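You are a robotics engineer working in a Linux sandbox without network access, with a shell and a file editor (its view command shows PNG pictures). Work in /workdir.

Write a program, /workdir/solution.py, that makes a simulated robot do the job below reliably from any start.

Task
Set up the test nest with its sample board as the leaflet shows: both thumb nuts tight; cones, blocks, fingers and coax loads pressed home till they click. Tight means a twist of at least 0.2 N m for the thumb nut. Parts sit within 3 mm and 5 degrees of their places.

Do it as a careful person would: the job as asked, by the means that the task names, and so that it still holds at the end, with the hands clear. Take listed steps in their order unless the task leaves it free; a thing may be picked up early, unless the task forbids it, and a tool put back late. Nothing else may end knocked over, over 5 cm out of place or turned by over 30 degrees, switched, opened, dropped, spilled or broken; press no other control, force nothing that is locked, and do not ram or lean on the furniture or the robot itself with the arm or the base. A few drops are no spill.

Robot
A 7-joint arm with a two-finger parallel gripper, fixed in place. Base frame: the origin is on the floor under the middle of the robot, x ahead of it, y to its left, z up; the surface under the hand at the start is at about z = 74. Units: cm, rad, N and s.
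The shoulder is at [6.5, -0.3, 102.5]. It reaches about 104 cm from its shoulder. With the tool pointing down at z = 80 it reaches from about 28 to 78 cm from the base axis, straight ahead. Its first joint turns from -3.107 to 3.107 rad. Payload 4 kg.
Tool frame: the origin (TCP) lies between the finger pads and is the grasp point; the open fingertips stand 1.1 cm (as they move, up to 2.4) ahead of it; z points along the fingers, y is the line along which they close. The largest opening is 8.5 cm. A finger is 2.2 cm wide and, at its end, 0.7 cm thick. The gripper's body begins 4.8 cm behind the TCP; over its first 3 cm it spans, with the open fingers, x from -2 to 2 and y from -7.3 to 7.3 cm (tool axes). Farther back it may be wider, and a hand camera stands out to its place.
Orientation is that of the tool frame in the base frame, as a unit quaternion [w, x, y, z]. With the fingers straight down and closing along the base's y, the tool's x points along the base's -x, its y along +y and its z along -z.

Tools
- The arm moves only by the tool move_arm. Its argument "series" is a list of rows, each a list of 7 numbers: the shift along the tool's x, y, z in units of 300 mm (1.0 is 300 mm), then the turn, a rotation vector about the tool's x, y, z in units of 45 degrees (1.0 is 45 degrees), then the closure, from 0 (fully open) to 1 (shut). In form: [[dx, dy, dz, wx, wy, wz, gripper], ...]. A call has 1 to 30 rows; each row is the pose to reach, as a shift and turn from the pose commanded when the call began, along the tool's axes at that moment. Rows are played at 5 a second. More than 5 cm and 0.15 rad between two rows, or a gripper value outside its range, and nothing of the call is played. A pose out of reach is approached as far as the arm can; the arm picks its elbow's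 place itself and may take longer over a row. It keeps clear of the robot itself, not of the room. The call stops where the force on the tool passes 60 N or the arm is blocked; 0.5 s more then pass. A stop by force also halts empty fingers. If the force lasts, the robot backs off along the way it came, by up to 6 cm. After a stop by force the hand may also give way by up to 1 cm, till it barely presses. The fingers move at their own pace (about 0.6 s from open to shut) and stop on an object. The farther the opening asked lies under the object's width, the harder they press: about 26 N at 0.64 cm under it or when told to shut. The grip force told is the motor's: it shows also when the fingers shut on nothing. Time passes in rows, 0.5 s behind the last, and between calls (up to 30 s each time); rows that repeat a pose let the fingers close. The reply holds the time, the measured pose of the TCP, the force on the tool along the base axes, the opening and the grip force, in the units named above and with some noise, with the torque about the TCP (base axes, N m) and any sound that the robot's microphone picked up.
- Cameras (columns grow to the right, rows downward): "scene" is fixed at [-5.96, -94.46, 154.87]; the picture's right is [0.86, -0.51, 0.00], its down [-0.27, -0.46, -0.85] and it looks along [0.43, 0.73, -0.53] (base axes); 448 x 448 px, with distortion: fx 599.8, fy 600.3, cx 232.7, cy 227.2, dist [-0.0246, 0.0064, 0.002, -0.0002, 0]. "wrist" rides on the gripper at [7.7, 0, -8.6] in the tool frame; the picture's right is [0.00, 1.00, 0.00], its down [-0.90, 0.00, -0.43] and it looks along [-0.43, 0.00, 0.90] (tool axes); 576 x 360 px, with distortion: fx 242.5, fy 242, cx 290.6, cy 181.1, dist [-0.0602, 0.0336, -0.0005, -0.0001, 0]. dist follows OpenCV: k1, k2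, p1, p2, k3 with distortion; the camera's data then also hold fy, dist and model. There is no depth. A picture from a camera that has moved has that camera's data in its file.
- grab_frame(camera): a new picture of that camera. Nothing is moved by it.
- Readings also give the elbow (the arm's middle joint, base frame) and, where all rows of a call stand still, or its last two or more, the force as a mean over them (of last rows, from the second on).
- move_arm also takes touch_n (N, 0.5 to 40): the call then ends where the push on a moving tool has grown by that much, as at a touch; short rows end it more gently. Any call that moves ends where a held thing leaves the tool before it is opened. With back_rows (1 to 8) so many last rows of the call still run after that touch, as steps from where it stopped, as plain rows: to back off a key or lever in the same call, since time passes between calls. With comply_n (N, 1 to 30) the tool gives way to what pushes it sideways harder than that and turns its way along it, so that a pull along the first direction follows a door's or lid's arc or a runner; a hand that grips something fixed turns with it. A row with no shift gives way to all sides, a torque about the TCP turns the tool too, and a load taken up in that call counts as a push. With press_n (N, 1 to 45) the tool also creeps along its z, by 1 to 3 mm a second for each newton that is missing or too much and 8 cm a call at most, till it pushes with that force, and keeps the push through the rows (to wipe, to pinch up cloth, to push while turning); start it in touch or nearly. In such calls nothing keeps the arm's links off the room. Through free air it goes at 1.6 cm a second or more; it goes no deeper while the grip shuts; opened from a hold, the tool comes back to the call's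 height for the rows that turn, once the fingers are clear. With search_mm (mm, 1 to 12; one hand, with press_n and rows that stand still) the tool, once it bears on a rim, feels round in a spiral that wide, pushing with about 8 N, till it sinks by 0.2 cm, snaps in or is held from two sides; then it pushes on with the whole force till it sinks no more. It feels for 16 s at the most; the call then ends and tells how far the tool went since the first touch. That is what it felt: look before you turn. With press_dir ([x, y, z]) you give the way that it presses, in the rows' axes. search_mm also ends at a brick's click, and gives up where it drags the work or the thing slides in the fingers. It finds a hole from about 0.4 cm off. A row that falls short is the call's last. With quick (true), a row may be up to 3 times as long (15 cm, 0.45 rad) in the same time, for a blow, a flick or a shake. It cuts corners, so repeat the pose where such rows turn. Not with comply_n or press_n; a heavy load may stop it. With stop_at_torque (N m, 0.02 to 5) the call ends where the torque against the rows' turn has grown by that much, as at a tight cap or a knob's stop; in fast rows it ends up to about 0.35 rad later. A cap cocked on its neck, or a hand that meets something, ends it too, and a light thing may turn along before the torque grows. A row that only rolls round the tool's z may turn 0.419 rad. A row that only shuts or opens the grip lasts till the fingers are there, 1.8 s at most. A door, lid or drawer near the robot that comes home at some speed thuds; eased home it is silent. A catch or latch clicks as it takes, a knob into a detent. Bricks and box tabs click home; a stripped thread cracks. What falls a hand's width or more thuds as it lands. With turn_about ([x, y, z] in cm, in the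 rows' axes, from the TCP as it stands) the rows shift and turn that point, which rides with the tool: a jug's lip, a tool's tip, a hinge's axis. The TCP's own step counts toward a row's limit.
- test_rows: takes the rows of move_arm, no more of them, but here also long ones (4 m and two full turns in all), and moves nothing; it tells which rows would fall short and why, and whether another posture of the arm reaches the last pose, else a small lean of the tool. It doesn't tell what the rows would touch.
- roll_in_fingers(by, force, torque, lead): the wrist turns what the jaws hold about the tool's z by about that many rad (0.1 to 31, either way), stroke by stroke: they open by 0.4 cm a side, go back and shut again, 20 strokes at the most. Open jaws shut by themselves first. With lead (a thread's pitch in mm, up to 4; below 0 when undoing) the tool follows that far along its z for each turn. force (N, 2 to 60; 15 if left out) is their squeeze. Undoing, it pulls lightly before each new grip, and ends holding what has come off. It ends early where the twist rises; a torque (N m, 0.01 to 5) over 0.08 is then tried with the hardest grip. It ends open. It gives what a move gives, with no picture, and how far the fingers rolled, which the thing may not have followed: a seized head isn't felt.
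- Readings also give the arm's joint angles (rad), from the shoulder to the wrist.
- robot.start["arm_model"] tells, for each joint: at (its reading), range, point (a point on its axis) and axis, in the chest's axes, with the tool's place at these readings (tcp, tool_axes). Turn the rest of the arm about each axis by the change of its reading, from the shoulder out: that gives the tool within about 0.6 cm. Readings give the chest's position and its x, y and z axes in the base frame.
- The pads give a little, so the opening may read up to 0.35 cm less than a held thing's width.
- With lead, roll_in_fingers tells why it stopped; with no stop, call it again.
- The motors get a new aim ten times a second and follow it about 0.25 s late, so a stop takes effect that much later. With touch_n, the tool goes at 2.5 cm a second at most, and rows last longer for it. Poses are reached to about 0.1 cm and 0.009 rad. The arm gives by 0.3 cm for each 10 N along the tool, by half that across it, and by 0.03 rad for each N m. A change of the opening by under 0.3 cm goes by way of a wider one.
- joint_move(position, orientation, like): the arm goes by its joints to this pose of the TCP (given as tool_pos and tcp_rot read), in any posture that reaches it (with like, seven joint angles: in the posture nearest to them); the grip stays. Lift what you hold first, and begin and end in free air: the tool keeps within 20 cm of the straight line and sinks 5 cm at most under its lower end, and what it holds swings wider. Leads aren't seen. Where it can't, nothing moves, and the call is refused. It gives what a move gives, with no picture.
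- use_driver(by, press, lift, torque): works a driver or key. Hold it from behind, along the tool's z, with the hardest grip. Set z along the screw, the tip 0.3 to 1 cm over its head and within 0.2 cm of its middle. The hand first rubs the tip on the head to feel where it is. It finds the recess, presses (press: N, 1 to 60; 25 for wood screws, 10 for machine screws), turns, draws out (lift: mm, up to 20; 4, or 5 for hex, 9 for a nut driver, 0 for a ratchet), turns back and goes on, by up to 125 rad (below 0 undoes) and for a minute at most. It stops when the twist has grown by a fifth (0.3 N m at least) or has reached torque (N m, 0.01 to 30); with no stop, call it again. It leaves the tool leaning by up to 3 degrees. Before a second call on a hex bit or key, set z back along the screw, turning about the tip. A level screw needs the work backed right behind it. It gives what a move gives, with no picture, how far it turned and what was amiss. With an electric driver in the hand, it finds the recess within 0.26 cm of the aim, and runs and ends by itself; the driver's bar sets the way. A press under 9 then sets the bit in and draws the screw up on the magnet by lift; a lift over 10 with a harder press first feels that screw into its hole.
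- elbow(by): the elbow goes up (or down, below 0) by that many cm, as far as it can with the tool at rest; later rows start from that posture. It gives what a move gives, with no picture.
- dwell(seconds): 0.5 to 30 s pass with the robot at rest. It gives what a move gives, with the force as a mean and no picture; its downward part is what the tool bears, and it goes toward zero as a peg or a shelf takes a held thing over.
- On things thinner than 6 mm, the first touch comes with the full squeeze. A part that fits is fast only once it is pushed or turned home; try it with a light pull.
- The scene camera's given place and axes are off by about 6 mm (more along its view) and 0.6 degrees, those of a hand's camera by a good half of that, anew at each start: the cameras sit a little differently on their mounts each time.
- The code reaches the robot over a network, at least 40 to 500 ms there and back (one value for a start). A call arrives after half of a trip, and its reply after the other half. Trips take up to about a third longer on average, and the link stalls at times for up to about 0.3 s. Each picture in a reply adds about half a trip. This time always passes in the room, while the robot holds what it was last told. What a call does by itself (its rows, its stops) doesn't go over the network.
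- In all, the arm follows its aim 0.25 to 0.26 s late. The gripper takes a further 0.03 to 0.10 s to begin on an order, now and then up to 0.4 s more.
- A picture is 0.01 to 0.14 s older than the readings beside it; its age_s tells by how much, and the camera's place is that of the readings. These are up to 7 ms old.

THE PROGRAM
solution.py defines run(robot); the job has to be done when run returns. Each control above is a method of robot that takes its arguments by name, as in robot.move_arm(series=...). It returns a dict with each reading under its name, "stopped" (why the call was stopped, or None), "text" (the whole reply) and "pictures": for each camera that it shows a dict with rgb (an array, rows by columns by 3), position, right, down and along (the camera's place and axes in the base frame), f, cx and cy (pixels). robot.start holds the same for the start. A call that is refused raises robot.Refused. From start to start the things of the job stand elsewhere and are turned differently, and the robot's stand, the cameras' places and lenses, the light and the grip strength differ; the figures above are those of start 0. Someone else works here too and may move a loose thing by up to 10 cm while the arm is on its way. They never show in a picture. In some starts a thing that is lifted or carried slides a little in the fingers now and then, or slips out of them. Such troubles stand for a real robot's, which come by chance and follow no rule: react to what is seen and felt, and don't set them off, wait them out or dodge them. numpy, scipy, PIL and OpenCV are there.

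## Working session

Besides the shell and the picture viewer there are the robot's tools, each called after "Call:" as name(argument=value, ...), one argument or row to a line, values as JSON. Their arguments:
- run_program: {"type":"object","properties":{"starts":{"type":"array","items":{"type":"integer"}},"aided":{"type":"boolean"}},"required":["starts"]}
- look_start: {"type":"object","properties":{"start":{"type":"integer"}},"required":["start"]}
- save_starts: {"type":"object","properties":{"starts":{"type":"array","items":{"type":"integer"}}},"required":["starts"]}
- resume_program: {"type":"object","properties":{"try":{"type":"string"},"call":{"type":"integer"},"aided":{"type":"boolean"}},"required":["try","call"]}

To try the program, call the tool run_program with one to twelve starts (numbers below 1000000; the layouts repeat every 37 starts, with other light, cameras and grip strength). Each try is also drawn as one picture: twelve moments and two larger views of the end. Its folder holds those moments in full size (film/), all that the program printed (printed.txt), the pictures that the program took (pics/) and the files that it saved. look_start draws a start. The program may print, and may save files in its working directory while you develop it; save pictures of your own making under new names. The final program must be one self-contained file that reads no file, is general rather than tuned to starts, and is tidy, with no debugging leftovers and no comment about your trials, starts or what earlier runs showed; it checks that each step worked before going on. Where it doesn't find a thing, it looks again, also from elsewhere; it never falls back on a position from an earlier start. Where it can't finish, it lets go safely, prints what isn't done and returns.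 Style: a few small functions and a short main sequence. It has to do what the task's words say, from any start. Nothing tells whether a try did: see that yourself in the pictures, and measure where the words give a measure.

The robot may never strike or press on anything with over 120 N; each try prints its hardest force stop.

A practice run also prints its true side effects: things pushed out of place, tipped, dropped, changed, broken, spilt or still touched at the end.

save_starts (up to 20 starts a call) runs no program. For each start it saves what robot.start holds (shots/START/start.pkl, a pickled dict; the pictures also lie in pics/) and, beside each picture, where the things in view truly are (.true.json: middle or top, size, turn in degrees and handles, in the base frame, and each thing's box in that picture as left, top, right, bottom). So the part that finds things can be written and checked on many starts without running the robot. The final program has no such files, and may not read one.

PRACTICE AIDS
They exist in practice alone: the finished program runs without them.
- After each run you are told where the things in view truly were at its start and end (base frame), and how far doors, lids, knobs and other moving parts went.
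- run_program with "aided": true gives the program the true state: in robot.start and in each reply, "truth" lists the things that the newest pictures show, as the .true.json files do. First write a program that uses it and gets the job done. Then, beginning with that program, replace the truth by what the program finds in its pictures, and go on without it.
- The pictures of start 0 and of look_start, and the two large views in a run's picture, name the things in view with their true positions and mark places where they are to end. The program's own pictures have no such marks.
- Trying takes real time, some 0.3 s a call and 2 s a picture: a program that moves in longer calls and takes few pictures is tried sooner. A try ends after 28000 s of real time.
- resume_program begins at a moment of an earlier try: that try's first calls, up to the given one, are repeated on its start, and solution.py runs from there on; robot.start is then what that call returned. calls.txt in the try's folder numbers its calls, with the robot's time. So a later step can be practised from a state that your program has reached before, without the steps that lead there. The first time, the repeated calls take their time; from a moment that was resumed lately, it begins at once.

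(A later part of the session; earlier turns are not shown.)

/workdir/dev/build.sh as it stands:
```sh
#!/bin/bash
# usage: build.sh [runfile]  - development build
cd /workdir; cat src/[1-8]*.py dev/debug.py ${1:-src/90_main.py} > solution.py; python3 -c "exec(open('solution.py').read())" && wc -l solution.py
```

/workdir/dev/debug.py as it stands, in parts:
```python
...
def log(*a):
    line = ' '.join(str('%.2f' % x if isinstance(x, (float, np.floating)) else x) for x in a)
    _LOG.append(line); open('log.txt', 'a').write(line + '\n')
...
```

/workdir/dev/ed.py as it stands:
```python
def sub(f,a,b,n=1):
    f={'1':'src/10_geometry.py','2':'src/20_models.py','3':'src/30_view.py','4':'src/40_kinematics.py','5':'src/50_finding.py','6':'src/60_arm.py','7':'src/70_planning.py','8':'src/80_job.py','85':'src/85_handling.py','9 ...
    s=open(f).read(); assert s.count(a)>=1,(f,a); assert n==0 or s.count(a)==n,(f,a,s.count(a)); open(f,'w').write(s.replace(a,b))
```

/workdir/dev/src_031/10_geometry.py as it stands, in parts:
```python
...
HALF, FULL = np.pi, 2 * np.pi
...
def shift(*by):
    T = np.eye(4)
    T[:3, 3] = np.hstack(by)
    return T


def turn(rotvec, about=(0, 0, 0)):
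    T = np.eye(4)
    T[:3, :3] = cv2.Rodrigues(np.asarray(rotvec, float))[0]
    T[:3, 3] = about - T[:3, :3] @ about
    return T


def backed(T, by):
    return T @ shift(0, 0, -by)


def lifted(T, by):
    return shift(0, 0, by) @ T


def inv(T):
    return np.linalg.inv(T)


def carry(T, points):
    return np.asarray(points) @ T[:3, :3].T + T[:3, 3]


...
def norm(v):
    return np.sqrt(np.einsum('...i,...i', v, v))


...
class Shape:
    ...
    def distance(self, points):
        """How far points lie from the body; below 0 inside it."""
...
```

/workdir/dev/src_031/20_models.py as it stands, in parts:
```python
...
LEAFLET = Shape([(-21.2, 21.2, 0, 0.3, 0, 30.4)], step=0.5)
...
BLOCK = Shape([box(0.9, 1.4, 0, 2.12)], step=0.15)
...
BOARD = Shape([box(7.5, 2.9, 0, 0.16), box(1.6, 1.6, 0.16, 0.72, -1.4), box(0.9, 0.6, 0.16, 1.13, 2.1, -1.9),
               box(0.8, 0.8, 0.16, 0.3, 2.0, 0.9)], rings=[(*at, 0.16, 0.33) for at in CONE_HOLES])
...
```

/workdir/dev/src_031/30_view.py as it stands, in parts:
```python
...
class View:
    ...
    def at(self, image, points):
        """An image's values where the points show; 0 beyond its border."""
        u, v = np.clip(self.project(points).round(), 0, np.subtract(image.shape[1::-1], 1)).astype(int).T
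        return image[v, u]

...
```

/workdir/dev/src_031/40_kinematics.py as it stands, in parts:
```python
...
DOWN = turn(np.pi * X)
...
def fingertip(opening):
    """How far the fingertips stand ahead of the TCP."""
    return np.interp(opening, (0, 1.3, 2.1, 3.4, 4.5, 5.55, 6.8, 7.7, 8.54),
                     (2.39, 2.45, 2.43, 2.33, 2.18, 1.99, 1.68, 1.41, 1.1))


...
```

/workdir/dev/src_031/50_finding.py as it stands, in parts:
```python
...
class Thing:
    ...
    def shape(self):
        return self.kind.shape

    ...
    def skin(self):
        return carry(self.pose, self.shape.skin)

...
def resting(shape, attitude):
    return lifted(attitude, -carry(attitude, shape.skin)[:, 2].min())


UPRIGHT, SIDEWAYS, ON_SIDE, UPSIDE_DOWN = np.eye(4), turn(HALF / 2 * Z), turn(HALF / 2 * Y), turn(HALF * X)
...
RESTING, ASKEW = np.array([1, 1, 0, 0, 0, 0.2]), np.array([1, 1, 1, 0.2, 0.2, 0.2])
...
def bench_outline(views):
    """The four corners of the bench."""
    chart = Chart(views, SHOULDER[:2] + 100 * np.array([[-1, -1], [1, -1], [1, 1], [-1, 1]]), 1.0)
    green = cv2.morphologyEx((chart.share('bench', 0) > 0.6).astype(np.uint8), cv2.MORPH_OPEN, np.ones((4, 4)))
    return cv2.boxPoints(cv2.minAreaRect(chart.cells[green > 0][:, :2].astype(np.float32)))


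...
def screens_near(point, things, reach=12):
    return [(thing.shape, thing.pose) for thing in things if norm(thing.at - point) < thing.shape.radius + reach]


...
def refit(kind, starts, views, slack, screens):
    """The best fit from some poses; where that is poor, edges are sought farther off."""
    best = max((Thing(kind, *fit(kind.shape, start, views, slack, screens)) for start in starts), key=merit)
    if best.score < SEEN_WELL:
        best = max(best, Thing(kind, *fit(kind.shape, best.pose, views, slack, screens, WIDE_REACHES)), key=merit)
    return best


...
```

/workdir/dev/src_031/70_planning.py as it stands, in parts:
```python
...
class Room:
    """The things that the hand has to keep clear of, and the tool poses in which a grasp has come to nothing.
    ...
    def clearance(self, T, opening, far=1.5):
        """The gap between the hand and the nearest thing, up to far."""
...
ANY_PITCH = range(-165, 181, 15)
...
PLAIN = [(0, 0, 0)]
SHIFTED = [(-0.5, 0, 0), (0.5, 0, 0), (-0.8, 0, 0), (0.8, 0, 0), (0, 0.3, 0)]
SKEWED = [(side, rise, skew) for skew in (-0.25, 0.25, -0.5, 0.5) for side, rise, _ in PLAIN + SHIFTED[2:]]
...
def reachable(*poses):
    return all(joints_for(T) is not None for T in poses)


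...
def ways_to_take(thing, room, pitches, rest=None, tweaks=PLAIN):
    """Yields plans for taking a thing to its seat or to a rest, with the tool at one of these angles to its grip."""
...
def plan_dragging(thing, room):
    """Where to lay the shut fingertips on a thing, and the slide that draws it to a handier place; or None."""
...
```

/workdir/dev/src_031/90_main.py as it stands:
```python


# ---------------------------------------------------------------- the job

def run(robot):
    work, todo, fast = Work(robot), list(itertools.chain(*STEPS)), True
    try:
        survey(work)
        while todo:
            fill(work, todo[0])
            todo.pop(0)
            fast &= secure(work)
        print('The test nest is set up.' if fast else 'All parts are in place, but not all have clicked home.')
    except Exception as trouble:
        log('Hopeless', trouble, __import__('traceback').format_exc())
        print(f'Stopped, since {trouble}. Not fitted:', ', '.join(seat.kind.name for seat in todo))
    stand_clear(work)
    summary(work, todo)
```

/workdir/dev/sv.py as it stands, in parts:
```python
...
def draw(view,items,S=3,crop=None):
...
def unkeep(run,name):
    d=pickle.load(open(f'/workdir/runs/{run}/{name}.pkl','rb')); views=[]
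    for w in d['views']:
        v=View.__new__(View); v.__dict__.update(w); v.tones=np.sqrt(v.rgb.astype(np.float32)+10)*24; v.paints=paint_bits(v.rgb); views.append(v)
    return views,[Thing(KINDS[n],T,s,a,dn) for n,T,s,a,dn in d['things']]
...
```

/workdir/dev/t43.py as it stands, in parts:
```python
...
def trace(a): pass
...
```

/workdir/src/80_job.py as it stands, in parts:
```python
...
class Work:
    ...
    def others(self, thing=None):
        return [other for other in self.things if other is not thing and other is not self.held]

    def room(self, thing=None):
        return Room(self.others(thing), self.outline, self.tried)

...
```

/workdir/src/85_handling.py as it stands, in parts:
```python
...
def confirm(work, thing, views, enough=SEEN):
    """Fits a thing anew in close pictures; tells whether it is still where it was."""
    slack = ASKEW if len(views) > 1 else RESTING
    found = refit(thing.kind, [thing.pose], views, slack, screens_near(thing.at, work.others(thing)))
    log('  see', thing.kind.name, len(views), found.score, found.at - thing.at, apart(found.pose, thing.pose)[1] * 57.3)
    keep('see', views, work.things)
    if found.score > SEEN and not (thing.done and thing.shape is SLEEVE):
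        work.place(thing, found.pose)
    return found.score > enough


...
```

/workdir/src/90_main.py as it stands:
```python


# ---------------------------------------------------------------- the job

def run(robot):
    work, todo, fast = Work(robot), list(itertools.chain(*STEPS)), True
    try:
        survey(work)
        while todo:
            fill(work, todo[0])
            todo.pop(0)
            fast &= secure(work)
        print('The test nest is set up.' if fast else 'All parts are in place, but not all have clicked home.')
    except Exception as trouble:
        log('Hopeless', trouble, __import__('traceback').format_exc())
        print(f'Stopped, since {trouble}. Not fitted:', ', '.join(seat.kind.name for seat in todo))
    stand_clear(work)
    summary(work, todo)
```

```bash
cd /workdir; cat > dev/t45.py <<'E'
exec(open('/workdir/dev/sv.py').read())
for f in sorted(glob.glob('runs/02[789]_start*/log.txt')+glob.glob('runs/031_start*/log.txt')):
    L=open(f).read().split('\n'); run=f.split('/')[1]
    for i in [i for i,l in enumerate(L) if l.startswith('  see board 3')]:
        views,things=unkeep(run,L[i+1].strip()[1:-1]); b=next(t for t in things if t.shape is BOARD); others=[t for t in things if t is not b]
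        if b.askew: continue
        a,n=(refit(b.kind,[b.pose],views,s,screens_near(b.at,others)) for s in (RESTING,ASKEW))
        print(run,'level %.2f free %.2f  diff %.2f dz %.2f tilt %.1f'%(a.score,n.score,n.score-a.score,n.at[2]-a.at[2],np.degrees(np.arccos(n.pose[2,2]))), b.at[2].round(2))
E
timeout 500 python3 dev/t45.py
```

```text
027_start119 level 0.54 free 0.55  diff 0.01 dz 0.07 tilt 0.5 76.17
027_start121 level 0.73 free 0.74  diff 0.02 dz 0.06 tilt 0.5 74.56
027_start123 level 0.63 free 0.66  diff 0.03 dz 0.11 tilt 0.6 74.56
027_start125 level 0.67 free 0.70  diff 0.03 dz 0.07 tilt 1.1 76.17
027_start130 level 0.65 free 0.67  diff 0.03 dz 0.10 tilt 1.1 76.16
027_start131 level 0.72 free 0.72  diff 0.00 dz -0.00 tilt 0.3 74.56
027_start138 level 0.47 free 0.70  diff 0.23 dz -0.07 tilt 8.4 76.17
027_start141 level 0.65 free 0.70  diff 0.05 dz 0.12 tilt 1.1 74.57
027_start141 level 0.69 free 0.72  diff 0.03 dz 0.10 tilt 0.4 74.57
027_start141 level 0.72 free 0.75  diff 0.02 dz 0.08 tilt 0.8 74.57
028_start116 level 0.61 free 0.64  diff 0.03 dz 0.20 tilt 1.5 74.57
028_start118 level 0.74 free 0.75  diff 0.01 dz 0.03 tilt 0.1 74.57
028_start126 level 0.67 free 0.67  diff -0.00 dz -0.01 tilt 0.1 74.56
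028_start129 level 0.66 free 0.71  diff 0.05 dz 0.10 tilt 0.9 76.17
028_start132 level 0.74 free 0.75  diff 0.02 dz 0.05 tilt 0.3 74.57
029_start146 level 0.71 free 0.71  diff 0.00 dz 0.03 tilt 0.4 76.17
029_start168 level 0.63 free 0.64  diff 0.02 dz 0.10 tilt 1.2 74.56
031_start224 level 0.66 free 0.69  diff 0.03 dz -0.10 tilt 0.3 74.57
031_start226 level 0.57 free 0.58  diff 0.01 dz 0.04 tilt 0.8 76.17
031_start231 level 0.59 free 0.63  diff 0.04 dz 0.24 tilt 0.9 74.57
031_start231 level 0.68 free 0.75  diff 0.07 dz 0.13 tilt 0.1 74.57
031_start233 level 0.64 free 0.65  diff 0.02 dz 0.00 tilt 2.0 74.57
031_start233 level 0.71 free 0.72  diff 0.01 dz 0.09 tilt 0.3 74.56
031_start238 level 0.72 free 0.73  diff 0.00 dz 0.02 tilt 0.1 74.57
```

```bash
cd /workdir; python3 - <<'E'
exec(open('dev/ed.py').read())
sub('85','''    """Fits a thing anew in close pictures; tells whether it is still where it was."""
    slack = ASKEW if len(views) > 1 else RESTING
    found = refit(thing.kind, [thing.pose], views, slack, screens_near(thing.at, work.others(thing)))
''','''    """Fits a thing anew in close pictures, of which several also show a lean; tells whether it is still there."""
    screens = screens_near(thing.at, work.others(thing))
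    found = refit(thing.kind, [thing.pose], views, RESTING, screens)
    if len(views) > 1:
        leaning = refit(thing.kind, [thing.pose], views, ASKEW, screens)
        found = leaning if thing.askew or leaning.score > found.score + 0.1 else found
''')
E
dev/build.sh; cp -r src dev/src_032; cat > dev/chk.sh <<'E'
#!/bin/bash
# usage: chk.sh 031
for d in /workdir/runs/$1_start*; do python3 - $d <<'P'
import sys,re
d=sys.argv[1]; t=open(d+'/trace.txt').read()
h=' '.join(re.findall(r'heard:([^|\n]*)',t))
F=max(sum(float(x)**2 for x in m.split(','))**.5 for m in re.findall(r'wrist_force: \[([^\]]*)\]',t))
print(d.split('start')[-1],'snap',h.count('snap'),'pop',h.count('pop'),'other',set(re.findall(r'[a-z]+',h))-{'snap','pop'},'torque',t.count('torque asked'),'leant',t.count('leant'),'maxF',round(F))
P
done
E
chmod +x dev/chk.sh
```

```text
1800 solution.py
```

Call:
run_program(
  starts=[268,297,336,375,414,453,492,531,570,611],
)

```text
start 268: the program ran to its end; ended at 1774 s after 679 calls; force stops 0; side effects: none; picture: runs/032_start268/film.png
truly, at the start (base frame, cm): test nest base middle [39.0, -26.9, 79.3], turned 124.0 degrees; sample board middle [29.6, -73.3, 74.6], turned -116.0 degrees; spacer sleeve middle [59.2, -17.3, 76.5], turned 137.0 degrees; spacer sleeve middle [62.0, -34.1, 76.5], turned -161.0 degrees; press plate middle [17.0, -53.0, 76.0], turned -135.0 degrees; guide cone middle [56.6, 4.3, 78.8], turned -135.0 degrees; guide cone middle [53.0, 0.7, 78.8], turned -135.0 degrees; guide cone middle [49.5, -2.8, 78.8], turned -135.0 degrees; guide cone middle [46.0, -6.4, 78.8], turned -135.0 degrees; probe block middle [66.5, -19.5, 75.3], turned 157.0 degrees; probe block middle [61.5, -26.5, 75.3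], turned -178.0 degrees; probe block middle [26.8, -31.9, 75.3], turned -5.0 degrees; probe block middle [60.4, -5.4, 75.3], turned 102.0 degrees; thumb nut middle [25.9, -60.7, 74.7], turned 59.0 degrees; thumb nut middle [32.9, -77.2, 74.7], turned 6.0 degrees; push finger middle [53.3, -24.8, 74.7], turned -156.0 degrees
truly, at the end (base frame, cm): test nest base middle [39.0, -27.0, 79.3], turned 124.0 degrees; sample board middle [39.0, -27.0, 80.7], turned 124.0 degrees; spacer sleeve middle [33.2, -18.3, 79.9], turned 132.0 degrees; spacer sleeve middle [44.8, -35.7, 79.9], turned -172.0 degrees; press plate middle [39.1, -27.0, 82.8], turned -56.0 degrees; guide cone middle [44.2, -31.2, 78.8], turned -176.0 degrees; guide cone middle [33.8, -22.8, 78.8], turned -176.0 degrees; guide cone middle [40.9, -33.4, 78.8], turned -176.0 degrees; guide cone middle [37.1, -20.5, 78.8], turned -161.0 degrees; thumb nut middle [44.9, -35.7, 83.9], turned 72.0 degrees; thumb nut middle [33.2, -18.2, 83.9], turned -18.0 degrees; push finger middle [35.5, -24.1, 82.5], turned -124.0 degrees; push finger middle [42.6, -29.9, 82.5], turned 169.0 degrees; push finger middle [37.7, -22.6, 82.5], turned -117.0 degrees; push finger middle [40.4, -31.4, 82.5], turned 3.0 degrees; coax load middle [41.5, -21.7, 78.9], turned 161.0 degrees
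The test nest is set up.
left 0  cpu 66 seeks 8 2 ['MISHAP the arm was stopped on its way (the held thing left the tool; t', 'MISHAP the finger has slipped out t=1577.1 [ 56.06 -21.31  79.04] 0.00']

start 297: the program ran to its end; ended at 1640 s after 690 calls; force stops 0; side effects: none; picture: runs/032_start297/film.png
truly, at the start (base frame, cm): test nest base middle [54.5, -1.9, 79.3], turned 133.0 degrees; sample board middle [47.1, -39.8, 75.7], turned -110.0 degrees; spacer sleeve middle [64.9, 19.9, 76.5], turned -100.0 degrees; spacer sleeve middle [61.5, 44.1, 76.5], turned -78.0 degrees; press plate middle [59.5, -30.5, 76.0], turned -90.0 degrees; guide cone middle [47.0, 38.0, 78.8], turned -90.0 degrees; guide cone middle [47.0, 33.0, 78.8], turned -90.0 degrees; guide cone middle [47.0, 28.0, 78.8], turned -90.0 degrees; guide cone middle [47.0, 23.0, 78.8], turned -90.0 degrees; probe block middle [42.4, 44.5, 75.3], turned 108.0 degrees; probe block middle [75.3, 32.7, 75.3], turned 23.0 degrees; probe block middle [73.2, 14.6, 75.3], turned 42.0 degrees; probe block middle [63.5, 28.7, 75.3], turned 86.0 degrees; thumb nut middle [46.9, -19.3, 74.7], turned 2.0 degrees; thumb nut middle [72.5, -7.7, 74.7], turned 16.0 degrees; push finger middle [55.1, 23.5, 74.7], turned 159.0 degrees
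truly, at the end (base frame, cm): test nest base middle [54.6, -1.9, 79.3], turned 133.0 degrees; sample board middle [54.6, -1.9, 80.7], turned 133.0 degrees; spacer sleeve middle [47.5, 5.8, 79.9], turned -117.0 degrees; spacer sleeve middle [61.7, -9.6, 79.9], turned -130.0 degrees; press plate middle [54.6, -1.9, 82.8], turned -47.0 degrees; guide cone middle [60.4, -5.2, 78.8], turned -137.0 degrees; guide cone middle [57.4, -7.9, 78.8], turned -137.0 degrees; guide cone middle [48.8, 1.5, 78.8], turned -122.0 degrees; guide cone middle [51.7, 4.2, 78.8], turned -107.0 degrees; thumb nut middle [47.4, 5.8, 83.9], turned 44.0 degrees; thumb nut middle [61.7, -9.6, 83.9], turned 1.0 degrees; push finger middle [56.7, -6.0, 82.5], turned -123.0 degrees; push finger middle [58.6, -4.2, 82.5], turned -42.0 degrees; push finger middle [50.7, 0.5, 82.5], turned 134.0 degrees; push finger middle [52.6, 2.2, 82.5], turned -31.0 degrees; coax load middle [60.3, -0.7, 78.9], turned 155.0 degrees
The test nest is set up.
left 0  cpu 92 seeks 5 0 []

start 336: the program ran to its end; ended at 1397 s after 592 calls; force stops 0; side effects: none; picture: runs/032_start336/film.png
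truly, at the start (base frame, cm): test nest base middle [50.1, 1.8, 79.3], turned -4.0 degrees; sample board middle [40.1, -35.9, 75.6], turned -102.0 degrees; spacer sleeve middle [67.4, 40.0, 76.5], turned 119.0 degrees; spacer sleeve middle [49.8, 41.6, 76.5], turned 137.0 degrees; press plate middle [49.5, -25.5, 76.0], turned -90.0 degrees; guide cone middle [37.0, 43.0, 78.8], turned -90.0 degrees; guide cone middle [37.0, 38.0, 78.8], turned -90.0 degrees; guide cone middle [37.0, 33.0, 78.8], turned -90.0 degrees; guide cone middle [37.0, 28.0, 78.8], turned -90.0 degrees; probe block middle [61.5, 39.4, 75.3], turned -122.0 degrees; probe block middle [59.8, 29.4, 75.3], turned -62.0 degrees; probe block middle [48.4, 20.1, 75.3], turned 170.0 degrees; probe block middle [58.8, 47.5, 75.3], turned 162.0 degrees; thumb nut middle [63.7, -23.9, 74.7], turned -92.0 degrees; thumb nut middle [74.9, -32.6, 74.7], turned -176.0 degrees; push finger middle [46.6, 13.4, 74.7], turned -173.0 degrees
truly, at the end (base frame, cm): test nest base middle [50.1, 1.8, 79.3], turned -4.0 degrees; sample board middle [50.1, 1.8, 80.7], turned -4.0 degrees; spacer sleeve middle [60.6, 1.0, 79.9], turned 85.0 degrees; spacer sleeve middle [39.6, 2.6, 79.9], turned 104.0 degrees; press plate middle [50.2, 1.9, 82.8], turned -4.0 degrees; guide cone middle [43.6, 0.3, 78.8], turned -139.0 degrees; guide cone middle [56.3, -0.7, 78.8], turned -139.0 degrees; thumb nut middle [39.6, 2.6, 83.9], turned -87.0 degrees; thumb nut middle [60.6, 1.0, 83.9], turned 180.0 degrees; push finger middle [54.7, 2.8, 82.5], turned -141.0 degrees; push finger middle [54.5, 0.2, 82.5], turned -168.0 degrees; push finger middle [45.7, 0.9, 82.5], turned -170.0 degrees; push finger middle [45.9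, 3.5, 82.5], turned -107.0 degrees; coax load middle [46.8, -3.0, 78.9], turned 19.0 degrees; coax load middle [52.7, -3.4, 78.9], turned 50.0 degrees; leaflet middle [83.6, 11.2, 87.3], turned -79.0 degrees
The test nest is set up.
left 0  cpu 42 seeks 0 1 ['MISHAP the load did not go in t=1378.4 [53.41 -3.73 81.15] 1.41']

start 375: the program ran to its end; ended at 272 s after 139 calls; force stops 0; side effects: none; picture: runs/032_start375/film.png
truly, at the start (base frame, cm): test nest base middle [56.8, -2.3, 79.3], turned -12.0 degrees; sample board middle [58.4, -48.2, 74.6], turned 179.0 degrees; spacer sleeve middle [54.6, 43.0, 76.5], turned 32.0 degrees; spacer sleeve middle [64.4, 15.9, 76.5], turned 174.0 degrees; press plate middle [54.4, -30.3, 76.0], turned -88.0 degrees; guide cone middle [42.0, 38.0, 78.8], turned -90.0 degrees; guide cone middle [42.0, 33.0, 78.8], turned -90.0 degrees; guide cone middle [42.0, 28.0, 78.8], turned -90.0 degrees; guide cone middle [42.0, 23.0, 78.8], turned -90.0 degrees; probe block middle [77.8, 31.7, 75.3], turned 106.0 degrees; probe block middle [36.1, 32.5, 75.3], turned 30.0 degrees; probe block middle [64.6, 22.0, 75.3], turned 124.0 degrees; probe block middle [61.8, 43.0, 75.3], turned -158.0 degrees; thumb nut middle [77.5, -32.6, 74.7], turned 90.0 degrees; thumb nut middle [73.3, -27.4, 74.7], turned 99.0 degrees; push finger middle [53.3, 15.9, 74.7], turned 144.0 degrees
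truly, at the end (base frame, cm): test nest base middle [56.8, -2.3, 79.3], turned -12.0 degrees; sample board middle [58.4, -48.2, 74.6], turned 179.0 degrees; spacer sleeve middle [54.6, 43.0, 76.5], turned 32.0 degrees; spacer sleeve middle [64.4, 15.9, 76.5], turned 174.0 degrees; press plate middle [54.4, -30.3, 76.0], turned -88.0 degrees; guide cone middle [62.7, -5.6, 78.8], turned -146.0 degrees; guide cone middle [50.9, 0.9, 78.8], turned -132.0 degrees; guide cone middle [63.5, -1.7, 78.8], turned -132.0 degrees; guide cone middle [50.1, -3.0, 78.8], turned -132.0 degrees; probe block middle [84.9, 27.6, 75.3], turned 103.0 degrees; probe block middle [36.1, 32.5, 75.3], turned 30.0 degrees; probe block middle [64.6, 22.0, 75.3], turned 124.0 degrees; probe block middle [61.8, 43.0, 75.3], turned -158.0 degrees; thumb nut middle [77.5, -32.6, 74.7], turned 90.0 degrees; thumb nut middle [73.3, -27.4, 74.7], turned 99.0 degrees; push finger middle [53.3, 15.9, 74.7], turned 144.0 degrees
Stopped, since there is no way to take the yellow block. Not fitted: yellow block, red block, blue block, green block, board, sleeve, sleeve, plate, nut, nut, finger, finger, finger, finger, load, load
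left 16 yellow block cpu 35 seeks 2 1 ['Hopeless there is no way to take the yellow block Traceback (most rece'] line 1569, in fetch
    raise Hopeless(f'there is no way to take the {seat.kind.name}')
<run_path>.Hopeless: there is no way to take the yellow block

start 414: the program ran to its end; ended at 1306 s after 584 calls; force stops 0; side effects: none; picture: runs/032_start414/film.png
truly, at the start (base frame, cm): test nest base middle [41.9, 11.8, 79.3], turned 113.0 degrees; sample board middle [33.1, -7.8, 74.6], turned 177.0 degrees; spacer sleeve middle [26.4, 42.5, 76.5], turned 147.0 degrees; spacer sleeve middle [60.9, 10.6, 76.5], turned 46.0 degrees; press plate middle [44.5, -20.5, 76.0], turned -90.0 degrees; guide cone middle [32.0, 48.0, 78.8], turned -90.0 degrees; guide cone middle [32.0, 43.0, 78.8], turned -90.0 degrees; guide cone middle [32.0, 38.0, 78.8], turned -90.0 degrees; guide cone middle [32.0, 33.0, 78.8], turned -90.0 degrees; probe block middle [26.9, 56.2, 75.3], turned -48.0 degrees; probe block middle [49.7, 40.7, 75.3], turned -88.0 degrees; probe block middle [61.3, 4.6, 75.3], turned -14.0 degrees; probe block middle [26.1, 12.8, 75.3], turned 137.0 degrees; thumb nut middle [58.0, 20.5, 74.7], turned -84.0 degrees; thumb nut middle [61.4, -25.6, 74.7], turned -4.0 degrees; push finger middle [44.4, 32.9, 74.7], turned -56.0 degrees
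truly, at the end (base frame, cm): test nest base middle [41.9, 11.8, 79.3], turned 113.0 degrees; sample board middle [42.0, 11.8, 80.7], turned 113.0 degrees; spacer sleeve middle [46.0, 2.1, 79.9], turned 38.0 degrees; press plate middle [42.0, 11.8, 82.8], turned -67.0 degrees; guide cone middle [42.6, 5.2, 78.8], turned -142.0 degrees; guide cone middle [46.3, 6.7, 78.8], turned -143.0 degrees; guide cone middle [41.3, 18.5, 78.8], turned -112.0 degrees; guide cone middle [37.6, 17.0, 78.8], turned -112.0 degrees; thumb nut middle [46.0, 2.1, 83.9], turned -132.0 degrees; thumb nut middle [37.9, 21.5, 83.9], turned 26.0 degrees; push finger middle [39.1, 15.3, 82.5], turned -26.0 degrees; push finger middle [41.5, 16.3, 82.5], turned -64.0 degrees; push finger middle [44.9, 8.2, 82.5], turned -100.0 degrees; push finger middle [42.5, 7.2, 82.5], turned -126.0 degrees; coax load middle [47.7, 11.0, 78.9], turned 26.0 degrees; coax load middle [45.4, 16.5, 78.9], turned 88.0 degrees
The test nest is set up.
left 0  cpu 44 seeks 2 0 []

start 453: the program ran to its end; ended at 1677 s after 649 calls; force stops 0; side effects: none; picture: runs/032_start453/film.png
truly, at the start (base frame, cm): test nest base middle [39.0, -26.9, 79.3], turned 124.0 degrees; sample board middle [29.6, -73.3, 74.6], turned -116.0 degrees; spacer sleeve middle [59.2, -17.3, 76.5], turned 137.0 degrees; spacer sleeve middle [62.0, -34.1, 76.5], turned -161.0 degrees; press plate middle [17.0, -53.0, 76.0], turned -135.0 degrees; guide cone middle [56.6, 4.3, 78.8], turned -135.0 degrees; guide cone middle [53.0, 0.7, 78.8], turned -135.0 degrees; guide cone middle [49.5, -2.8, 78.8], turned -135.0 degrees; guide cone middle [46.0, -6.4, 78.8], turned -135.0 degrees; probe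 block middle [66.5, -19.5, 75.3], turned 157.0 degrees; probe block middle [61.5, -26.5, 75.3], turned -178.0 degrees; probe block middle [26.8, -31.9, 75.3], turned -5.0 degrees; probe block middle [60.4, -5.4, 75.3], turned 102.0 degrees; thumb nut middle [25.9, -60.7, 74.7], turned 59.0 degrees; thumb nut middle [32.9, -77.2, 74.7], turned 6.0 degrees; push finger middle [53.3, -24.8, 74.7], turned -156.0 degrees
truly, at the end (base frame, cm): test nest base middle [39.0, -26.9, 79.3], turned 124.0 degrees; sample board middle [39.0, -27.0, 80.7], turned 124.0 degrees; spacer sleeve middle [33.2, -18.3, 79.9], turned 129.0 degrees; spacer sleeve middle [44.9, -35.7, 79.9], turned -172.0 degrees; press plate middle [39.0, -27.0, 82.8], turned -56.0 degrees; guide cone middle [44.2, -31.2, 78.8], turned -177.0 degrees; guide cone middle [33.8, -22.7, 78.8], turned -176.0 degrees; guide cone middle [40.9, -33.4, 78.8], turned -176.0 degrees; guide cone middle [37.1, -20.5, 78.8], turned -136.0 degrees; thumb nut middle [44.9, -35.7, 83.9], turned 67.0 degrees; thumb nut middle [33.2, -18.2, 83.9], turned -18.0 degrees; push finger middle [42.6, -29.9, 82.5], turned -87.0 degrees; push finger middle [37.7, -22.6, 82.5], turned -129.0 degrees; push finger middle [40.4, -31.4, 82.5], turned 6.0 degrees; push finger middle [35.5, -24.1, 82.5], turned 170.0 degrees; coax load middle [41.5, -21.7, 78.9], turned 162.0 degrees
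The test nest is set up.
left 0  cpu 61 seeks 6 1 ['MISHAP the arm was stopped on its way (the held thing left the tool; t']

start 492: the program ran to its end; ended at 1509 s after 629 calls; force stops 0; side effects: none; picture: runs/032_start492/film.png
truly, at the start (base frame, cm): test nest base middle [52.7, 17.3, 79.3], turned -178.0 degrees; sample board middle [68.6, -35.2, 74.6], turned 106.0 degrees; spacer sleeve middle [48.9, 42.3, 76.5], turned 152.0 degrees; spacer sleeve middle [57.5, 35.4, 76.5], turned 58.0 degrees; press plate middle [49.5, -20.5, 76.0], turned -90.0 degrees; guide cone middle [37.0, 48.0, 78.8], turned -90.0 degrees; guide cone middle [37.0, 43.0, 78.8], turned -90.0 degrees; guide cone middle [37.0, 38.0, 78.8], turned -90.0 degrees; guide cone middle [37.0, 33.0, 78.8], turned -90.0 degrees; probe block middle [52.8, 30.6, 75.3], turned 175.0 degrees; probe block middle [39.2, 57.7, 75.3], turned -117.0 degrees; probe block middle [34.7, 13.7, 75.3], turned -76.0 degrees; probe block middle [33.8, 60.1, 75.3], turned 70.0 degrees; thumb nut middle [44.3, 4.3, 74.7], turned -5.0 degrees; thumb nut middle [38.3, -7.0, 74.7], turned -59.0 degrees; push finger middle [58.1, 29.1, 74.7], turned -71.0 degrees
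truly, at the end (base frame, cm): test nest base middle [52.7, 17.3, 79.3], turned -178.0 degrees; sample board middle [52.6, 17.3, 80.7], turned -179.0 degrees; spacer sleeve middle [63.2, 17.6, 79.9], turned 129.0 degrees; spacer sleeve middle [42.2, 17.0, 79.9], turned 45.0 degrees; press plate middle [52.7, 17.3, 82.8], turned 2.0 degrees; guide cone middle [46.2, 19.1, 78.8], turned -119.0 degrees; guide cone middle [59.0, 19.5, 78.8], turned -119.0 degrees; guide cone middle [46.3, 15.1, 78.8], turned -119.0 degrees; thumb nut middle [42.2, 17.0, 83.9], turned -14.0 degrees; thumb nut middle [63.2, 17.6, 83.9], turned -43.0 degrees; push finger middle [57.1, 18.7, 82.5], turned 17.0 degrees; push finger middle [48.3, 18.5, 82.5], turned -58.0 degrees; push finger middle [48.3, 15.9, 82.5], turned -46.0 degrees; push finger middle [57.1, 16.1, 82.5], turned -135.0 degrees; coax load middle [55.6, 22.4, 78.9], turned -86.0 degrees; coax load middle [49.6, 22.2, 78.9], turned 70.0 degrees
The test nest is set up.
left 0  cpu 63 seeks 6 0 []

start 531: the program ran to its end; ended at 1523 s after 616 calls; force stops 0; side effects: none; picture: runs/032_start531/film.png
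truly, at the start (base frame, cm): test nest base middle [48.1, 9.4, 79.3], turned -30.0 degrees; sample board middle [39.7, -19.8, 75.8], turned 85.0 degrees; spacer sleeve middle [58.5, 29.0, 76.5], turned -59.0 degrees; spacer sleeve middle [68.8, -2.2, 76.5], turned 104.0 degrees; press plate middle [54.4, -20.5, 76.0], turned -89.0 degrees; guide cone middle [42.0, 48.0, 78.8], turned -90.0 degrees; guide cone middle [42.0, 43.0, 78.8], turned -90.0 degrees; guide cone middle [42.0, 38.0, 78.8], turned -90.0 degrees; guide cone middle [42.0, 33.0, 78.8], turned -90.0 degrees; probe block middle [60.3, 50.2, 75.3], turned 10.0 degrees; probe block middle [59.8, 58.8, 75.3], turned 139.0 degrees; probe block middle [46.3, 25.4, 75.3], turned 135.0 degrees; probe block middle [69.0, 48.5, 75.3], turned -16.0 degrees; thumb nut middle [66.3, 6.8, 74.7], turned 7.0 degrees; thumb nut middle [47.9, -29.6, 74.7], turned 154.0 degrees; push finger middle [54.9, 50.2, 74.7], turned -127.0 degrees
truly, at the end (base frame, cm): test nest base middle [48.1, 9.4, 79.3], turned -30.0 degrees; sample board middle [48.1, 9.4, 80.7], turned -30.0 degrees; press plate middle [48.1, 9.4, 82.8], turned -30.0 degrees; thumb nut middle [39.0, 14.6, 83.9], turned -5.0 degrees; thumb nut middle [57.2, 4.2, 83.9], turned -133.0 degrees; push finger middle [43.7, 10.4, 82.5], turned -119.0 degrees; push finger middle [51.3, 6.1, 82.5], turned -16.0 degrees; push finger middle [52.6, 8.3, 82.5], turned -45.0 degrees; push finger middle [45.0, 12.7, 82.5], turned -60.0 degrees; coax load middle [48.2, 3.5, 78.9], turned 38.0 degrees; coax load middle [43.0, 6.5, 78.9], turned 174.0 degrees; leaflet middle [86.8, 1.3, 87.3], turned -94.0 degrees
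The test nest is set up.
left 0  cpu 48 seeks 2 0 []

start 570: the program ran to its end; ended at 1249 s after 561 calls; force stops 0; side effects: none; picture: runs/032_start570/film.png
truly, at the start (base frame, cm): test nest base middle [53.1, 8.4, 79.3], turned 78.0 degrees; sample board middle [32.6, -31.6, 74.6], turned 111.0 degrees; spacer sleeve middle [30.9, 41.8, 76.5], turned 7.0 degrees; spacer sleeve middle [33.2, 16.2, 76.5], turned -132.0 degrees; press plate middle [49.5, -20.5, 76.0], turned -90.0 degrees; guide cone middle [37.0, 48.0, 78.8], turned -90.0 degrees; guide cone middle [37.0, 43.0, 78.8], turned -90.0 degrees; guide cone middle [37.0, 38.0, 78.8], turned -90.0 degrees; guide cone middle [37.0, 33.0, 78.8], turned -90.0 degrees; probe block middle [34.5, 4.2, 75.3], turned -81.0 degrees; probe block middle [70.1, 25.2, 75.3], turned 0.0 degrees; probe block middle [51.2, 27.2, 75.3], turned 30.0 degrees; probe block middle [58.9, 25.9, 75.3], turned -29.0 degrees; thumb nut middle [69.1, -0.6, 74.7], turned -131.0 degrees; thumb nut middle [37.6, -32.3, 74.7], turned -39.0 degrees; push finger middle [47.0, 56.2, 74.7], turned -95.0 degrees
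truly, at the end (base frame, cm): test nest base middle [53.1, 8.4, 79.3], turned 78.0 degrees; sample board middle [53.2, 8.4, 80.7], turned 78.0 degrees; spacer sleeve middle [51.0, -1.8, 79.9], turned -158.0 degrees; press plate middle [53.1, 8.5, 82.8], turned -102.0 degrees; guide cone middle [53.8, 1.7, 78.8], turned -168.0 degrees; guide cone middle [56.4, 14.3, 78.8], turned -132.0 degrees; guide cone middle [49.9, 2.6, 78.8], turned -132.0 degrees; thumb nut middle [55.3, 18.7, 83.9], turned -114.0 degrees; thumb nut middle [51.0, -1.9, 83.9], turned -1.0 degrees; push finger middle [50.9, 4.4, 82.5], turned -130.0 degrees; push finger middle [55.3, 12.5, 82.5], turned -115.0 degrees; push finger middle [53.5, 3.9, 82.5], turned -115.0 degrees; push finger middle [52.7, 13.0, 82.5], turned -87.0 degrees; coax load middle [58.6, 10.3, 78.9], turned 53.0 degrees; coax load middle [57.4, 4.5, 78.9], turned -32.0 degrees; leaflet middle [84.5, 12.5, 87.3], turned -90.0 degrees
The test nest is set up.
left 0  cpu 36 seeks 0 0 []

start 611: the program ran to its end; ended at 1557 s after 710 calls; force stops 0; side effects: none; picture: runs/032_start611/film.png
truly, at the start (base frame, cm): test nest base middle [49.5, 1.4, 79.3], turned 29.0 degrees; sample board middle [42.9, -20.0, 76.2], turned 108.0 degrees; spacer sleeve middle [47.2, 57.9, 76.5], turned 102.0 degrees; spacer sleeve middle [58.3, 36.1, 76.5], turned -106.0 degrees; press plate middle [54.5, -25.5, 76.0], turned -90.0 degrees; guide cone middle [42.0, 43.0, 78.8], turned -90.0 degrees; guide cone middle [42.0, 38.0, 78.8], turned -90.0 degrees; guide cone middle [42.0, 33.0, 78.8], turned -90.0 degrees; guide cone middle [42.0, 28.0, 78.8], turned -90.0 degrees; probe block middle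 [65.6, 25.3, 75.3], turned -19.0 degrees; probe block middle [73.8, 42.9, 75.3], turned 80.0 degrees; probe block middle [37.7, 36.7, 75.3], turned 109.0 degrees; probe block middle [50.4, 49.8, 75.3], turned -61.0 degrees; thumb nut middle [70.7, -20.2, 74.7], turned -116.0 degrees; thumb nut middle [76.5, -24.1, 74.7], turned 78.0 degrees; push finger middle [68.1, 7.5, 74.7], turned -92.0 degrees
truly, at the end (base frame, cm): test nest base middle [49.5, 1.4, 79.3], turned 29.0 degrees; sample board middle [49.6, 1.4, 80.7], turned 29.0 degrees; spacer sleeve middle [40.3, -3.7, 79.9], turned 41.0 degrees; press plate middle [49.6, 1.4, 82.8], turned 29.0 degrees; guide cone middle [56.1, 2.7, 78.8], turned -136.0 degrees; guide cone middle [44.9, -3.5, 78.8], turned -137.0 degrees; thumb nut middle [40.3, -3.7, 83.9], turned -129.0 degrees; thumb nut middle [58.7, 6.5, 83.9], turned 82.0 degrees; push finger middle [54.1, 2.4, 82.5], turned -91.0 degrees; push finger middle [52.8, 4.6, 82.5], turned -105.0 degrees; push finger middle [46.4, -1.9, 82.5], turned -107.0 degrees; push finger middle [45.1, 0.4, 82.5], turned 15.0 degrees; coax load middle [49.3, -4.4, 78.9], turned -59.0 degrees; coax load middle [54.6, -1.5, 78.9], turned -176.0 degrees; leaflet middle [85.5, 18.3, 87.3], turned -90.0 degrees
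The test nest is set up.
left 0  cpu 48 seeks 4 1 ['MISHAP the arm was stopped on its way (out of reach) t=1257.7 [67.5  2']
```

```bash
cd /workdir; dev/chk.sh 032; tail -22 runs/032_start375/log.txt | cut -c1-200; cat > dev/t46.py <<'E'
exec(open('/workdir/dev/sv.py').read())
run='032_start375'
sv,_=unkeep(run,'001_survey'); outline=bench_outline(sv)
f=sorted(glob.glob(f'runs/{run}/*_seek.pkl'))[-1]
views,things=unkeep(run,os.path.basename(f)[:-4])
b=things[-1]; others=things[:-1]; room=Room(others,outline)
E
cat > dev/t47.py <<'E'
exec(open('dev/t46.py').read())
print(outline, room.walls, room.wall_places, b.pose)
for t in others:
    if norm(t.at-b.at)<t.shape.radius+10: print(t.kind.name,t.at,t.score,t.distance(b.skin).min())
it=[(t.shape,t.pose) for t in things if norm(t.at-b.at)<t.shape.radius+10]
cv2.imwrite('v/a.png',np.vstack([np.hstack([draw(v,it,1) for v in views[i:i+2]]) for i in (0,2,4) if i+1<len(views)]))
E
python3 dev/t47.py
```

```text
268 snap 14 pop 0 other set() torque 2 leant 0 maxF 23
297 snap 14 pop 0 other set() torque 2 leant 0 maxF 22
336 snap 14 pop 0 other set() torque 2 leant 0 maxF 22
375 snap 4 pop 0 other set() torque 0 leant 0 maxF 22
414 snap 14 pop 0 other set() torque 2 leant 0 maxF 21
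453 snap 15 pop 1 other set() torque 2 leant 0 maxF 21
492 snap 14 pop 0 other set() torque 2 leant 0 maxF 22
531 snap 14 pop 0 other set() torque 2 leant 0 maxF 22
570 snap 14 pop 0 other set() torque 2 leant 0 maxF 23
611 snap 15 pop 1 other set() torque 2 leant 0 maxF 22
  [017_see]
  bear [0.   0.06 0.52] [-0.9 -1.   5.3] 1.38 []
  press 20 [ 0.03  0.04 -0.06] [-6.5  1.1 20.6] 1.38 ['heard: snap']
yellow block staging 0.75 0.00 up 1.00 1.00 t=228.7 23.03
  see yellow block 1 0.00 [0. 0. 0.] 0.00
  [018_see]
  note not there None
  seek yellow block 3 [(np.float64(0.7492496398798376), array([84.82, 27.58, 75.37]), np.float64(0.9976282235707085), True)] 28.03 ('TRUE', [])
  [019_seek]
  seek yellow block 4 [(np.float64(0.7403902821954131), array([84.81, 27.6 , 75.41]), np.float64(0.9977385276558833), True)] 33.40 ('TRUE', [])
  [020_seek]
Hopeless there is no way to take the yellow block Traceback (most recent call last):
  File "solution.py", line 1792, in run
    fill(work, todo[0])
    ~~~~^^^^^^^^^^^^^^^
  File "solution.py", line 1708, in fill
    if work.held or fetch(work, seat):
                    ~~~~~^^^^^^^^^^^^
  File "solution.py", line 1569, in fetch
    raise Hopeless(f'there is no way to take the {seat.kind.name}')
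<run_path>.Hopeless: there is no way to take the yellow block

[[ 35.  65.]
 [ 35. -63.]
 [105. -63.]
 [105.  65.]] [[ 1.  0.]
 [-0.  1.]] [106.5  66.5] [[-0.22 -0.97 -0.06 84.87]
 [ 0.98 -0.22  0.03 27.56]
 [-0.05 -0.05  1.   74.36]
 [ 0.    0.    0.    1.  ]]
leaflet [84.83  3.63 87.09] 0.5443154026287563 5.327631726584749
```

View /workdir/v/a.png

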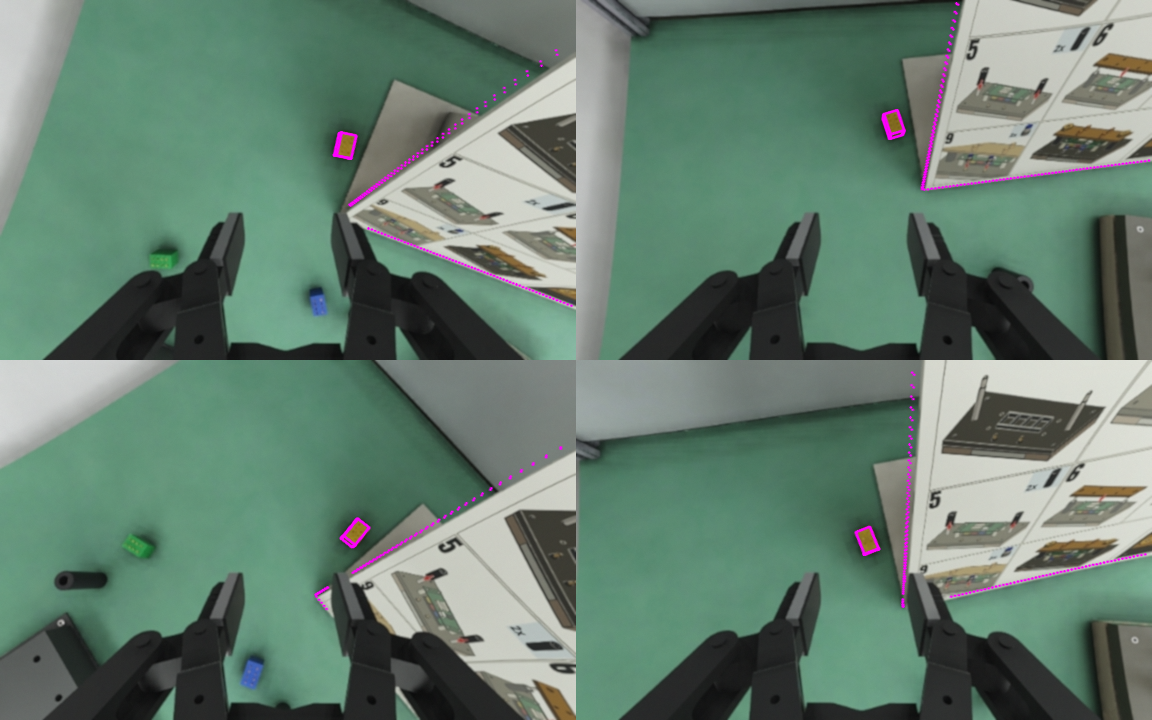

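```bash
cd /workdir; cat > dev/t48.py <<'E'
exec(open('dev/t46.py').read())
print(b.askew, b.skin[:,2].max(), carry(inv([t for t in others if t.shape is LEAFLET][0].pose), b.at))
for tw in (PLAIN,SHIFTED,SKEWED):
    print('takes',[(round(p.cost,2),(p.source@p.grasp)[:3,2]) for p in ways_to_take(b,room,ANY_PITCH,resting(BLOCK,UPRIGHT),tw)][:4], len(list(ways_to_take(b,Room([],outline),ANY_PITCH,resting(BLOCK,UPRIGHT),tw))))
top=np.r_[b.at[:2],b.skin[:,2].max()]
for tilt in (0.3,0.6,0.9):
  for yaw in np.arange(0,FULL,FULL/24):
    T = shift(top) @ turn(yaw * Z) @ turn(-tilt * Y) @ DOWN @ shift(0.9 * (tilt > 0), 0, -fingertip(0))
    ps=[T,lifted(T,1.5),backed(lifted(T,1.5),3)]
    r=[reachable(p) for p in ps]
    if any(r): print(tilt,round(np.degrees(yaw)),r,np.array([room.clearance(p,0) for p in ps]))
t=time.time(); print(plan_dragging(b,room),time.time()-t)
E
python3 dev/t48.py
```

```text
True 76.58134636133518 [-23.94   6.99   5.67]
takes [] 2
takes [] 8
takes [] 74
0.6 0 [True, True, True] [-1.68 -0.93  0.31]
0.6 15 [True, True, True] [-1.74 -1.65 -0.18]
0.6 30 [True, True, True] [-1.53 -1.68 -0.83]
0.6 45 [True, True, True] [-1.7  -1.79 -1.34]
0.6 60 [True, True, True] [-1.65 -1.78 -1.72]
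0.6 330 [True, True, True] [-0.28  0.17  1.5 ]
0.6 345 [True, True, True] [-1.14 -0.38  0.84]
0.9 0 [True, True, True] [-0.74 -0.38  1.45]
0.9 45 [True, True, True] [-1.66 -1.64 -1.02]
0.9 60 [True, True, True] [-1.61 -1.56 -1.65]
0.9 75 [True, True, True] [-2.27 -1.81 -1.53]
0.9 330 [True, True, True] [0.87 1.13 1.5 ]
0.9 345 [True, True, True] [-0.11  0.4   1.5 ]
None 0.4004824161529541
```

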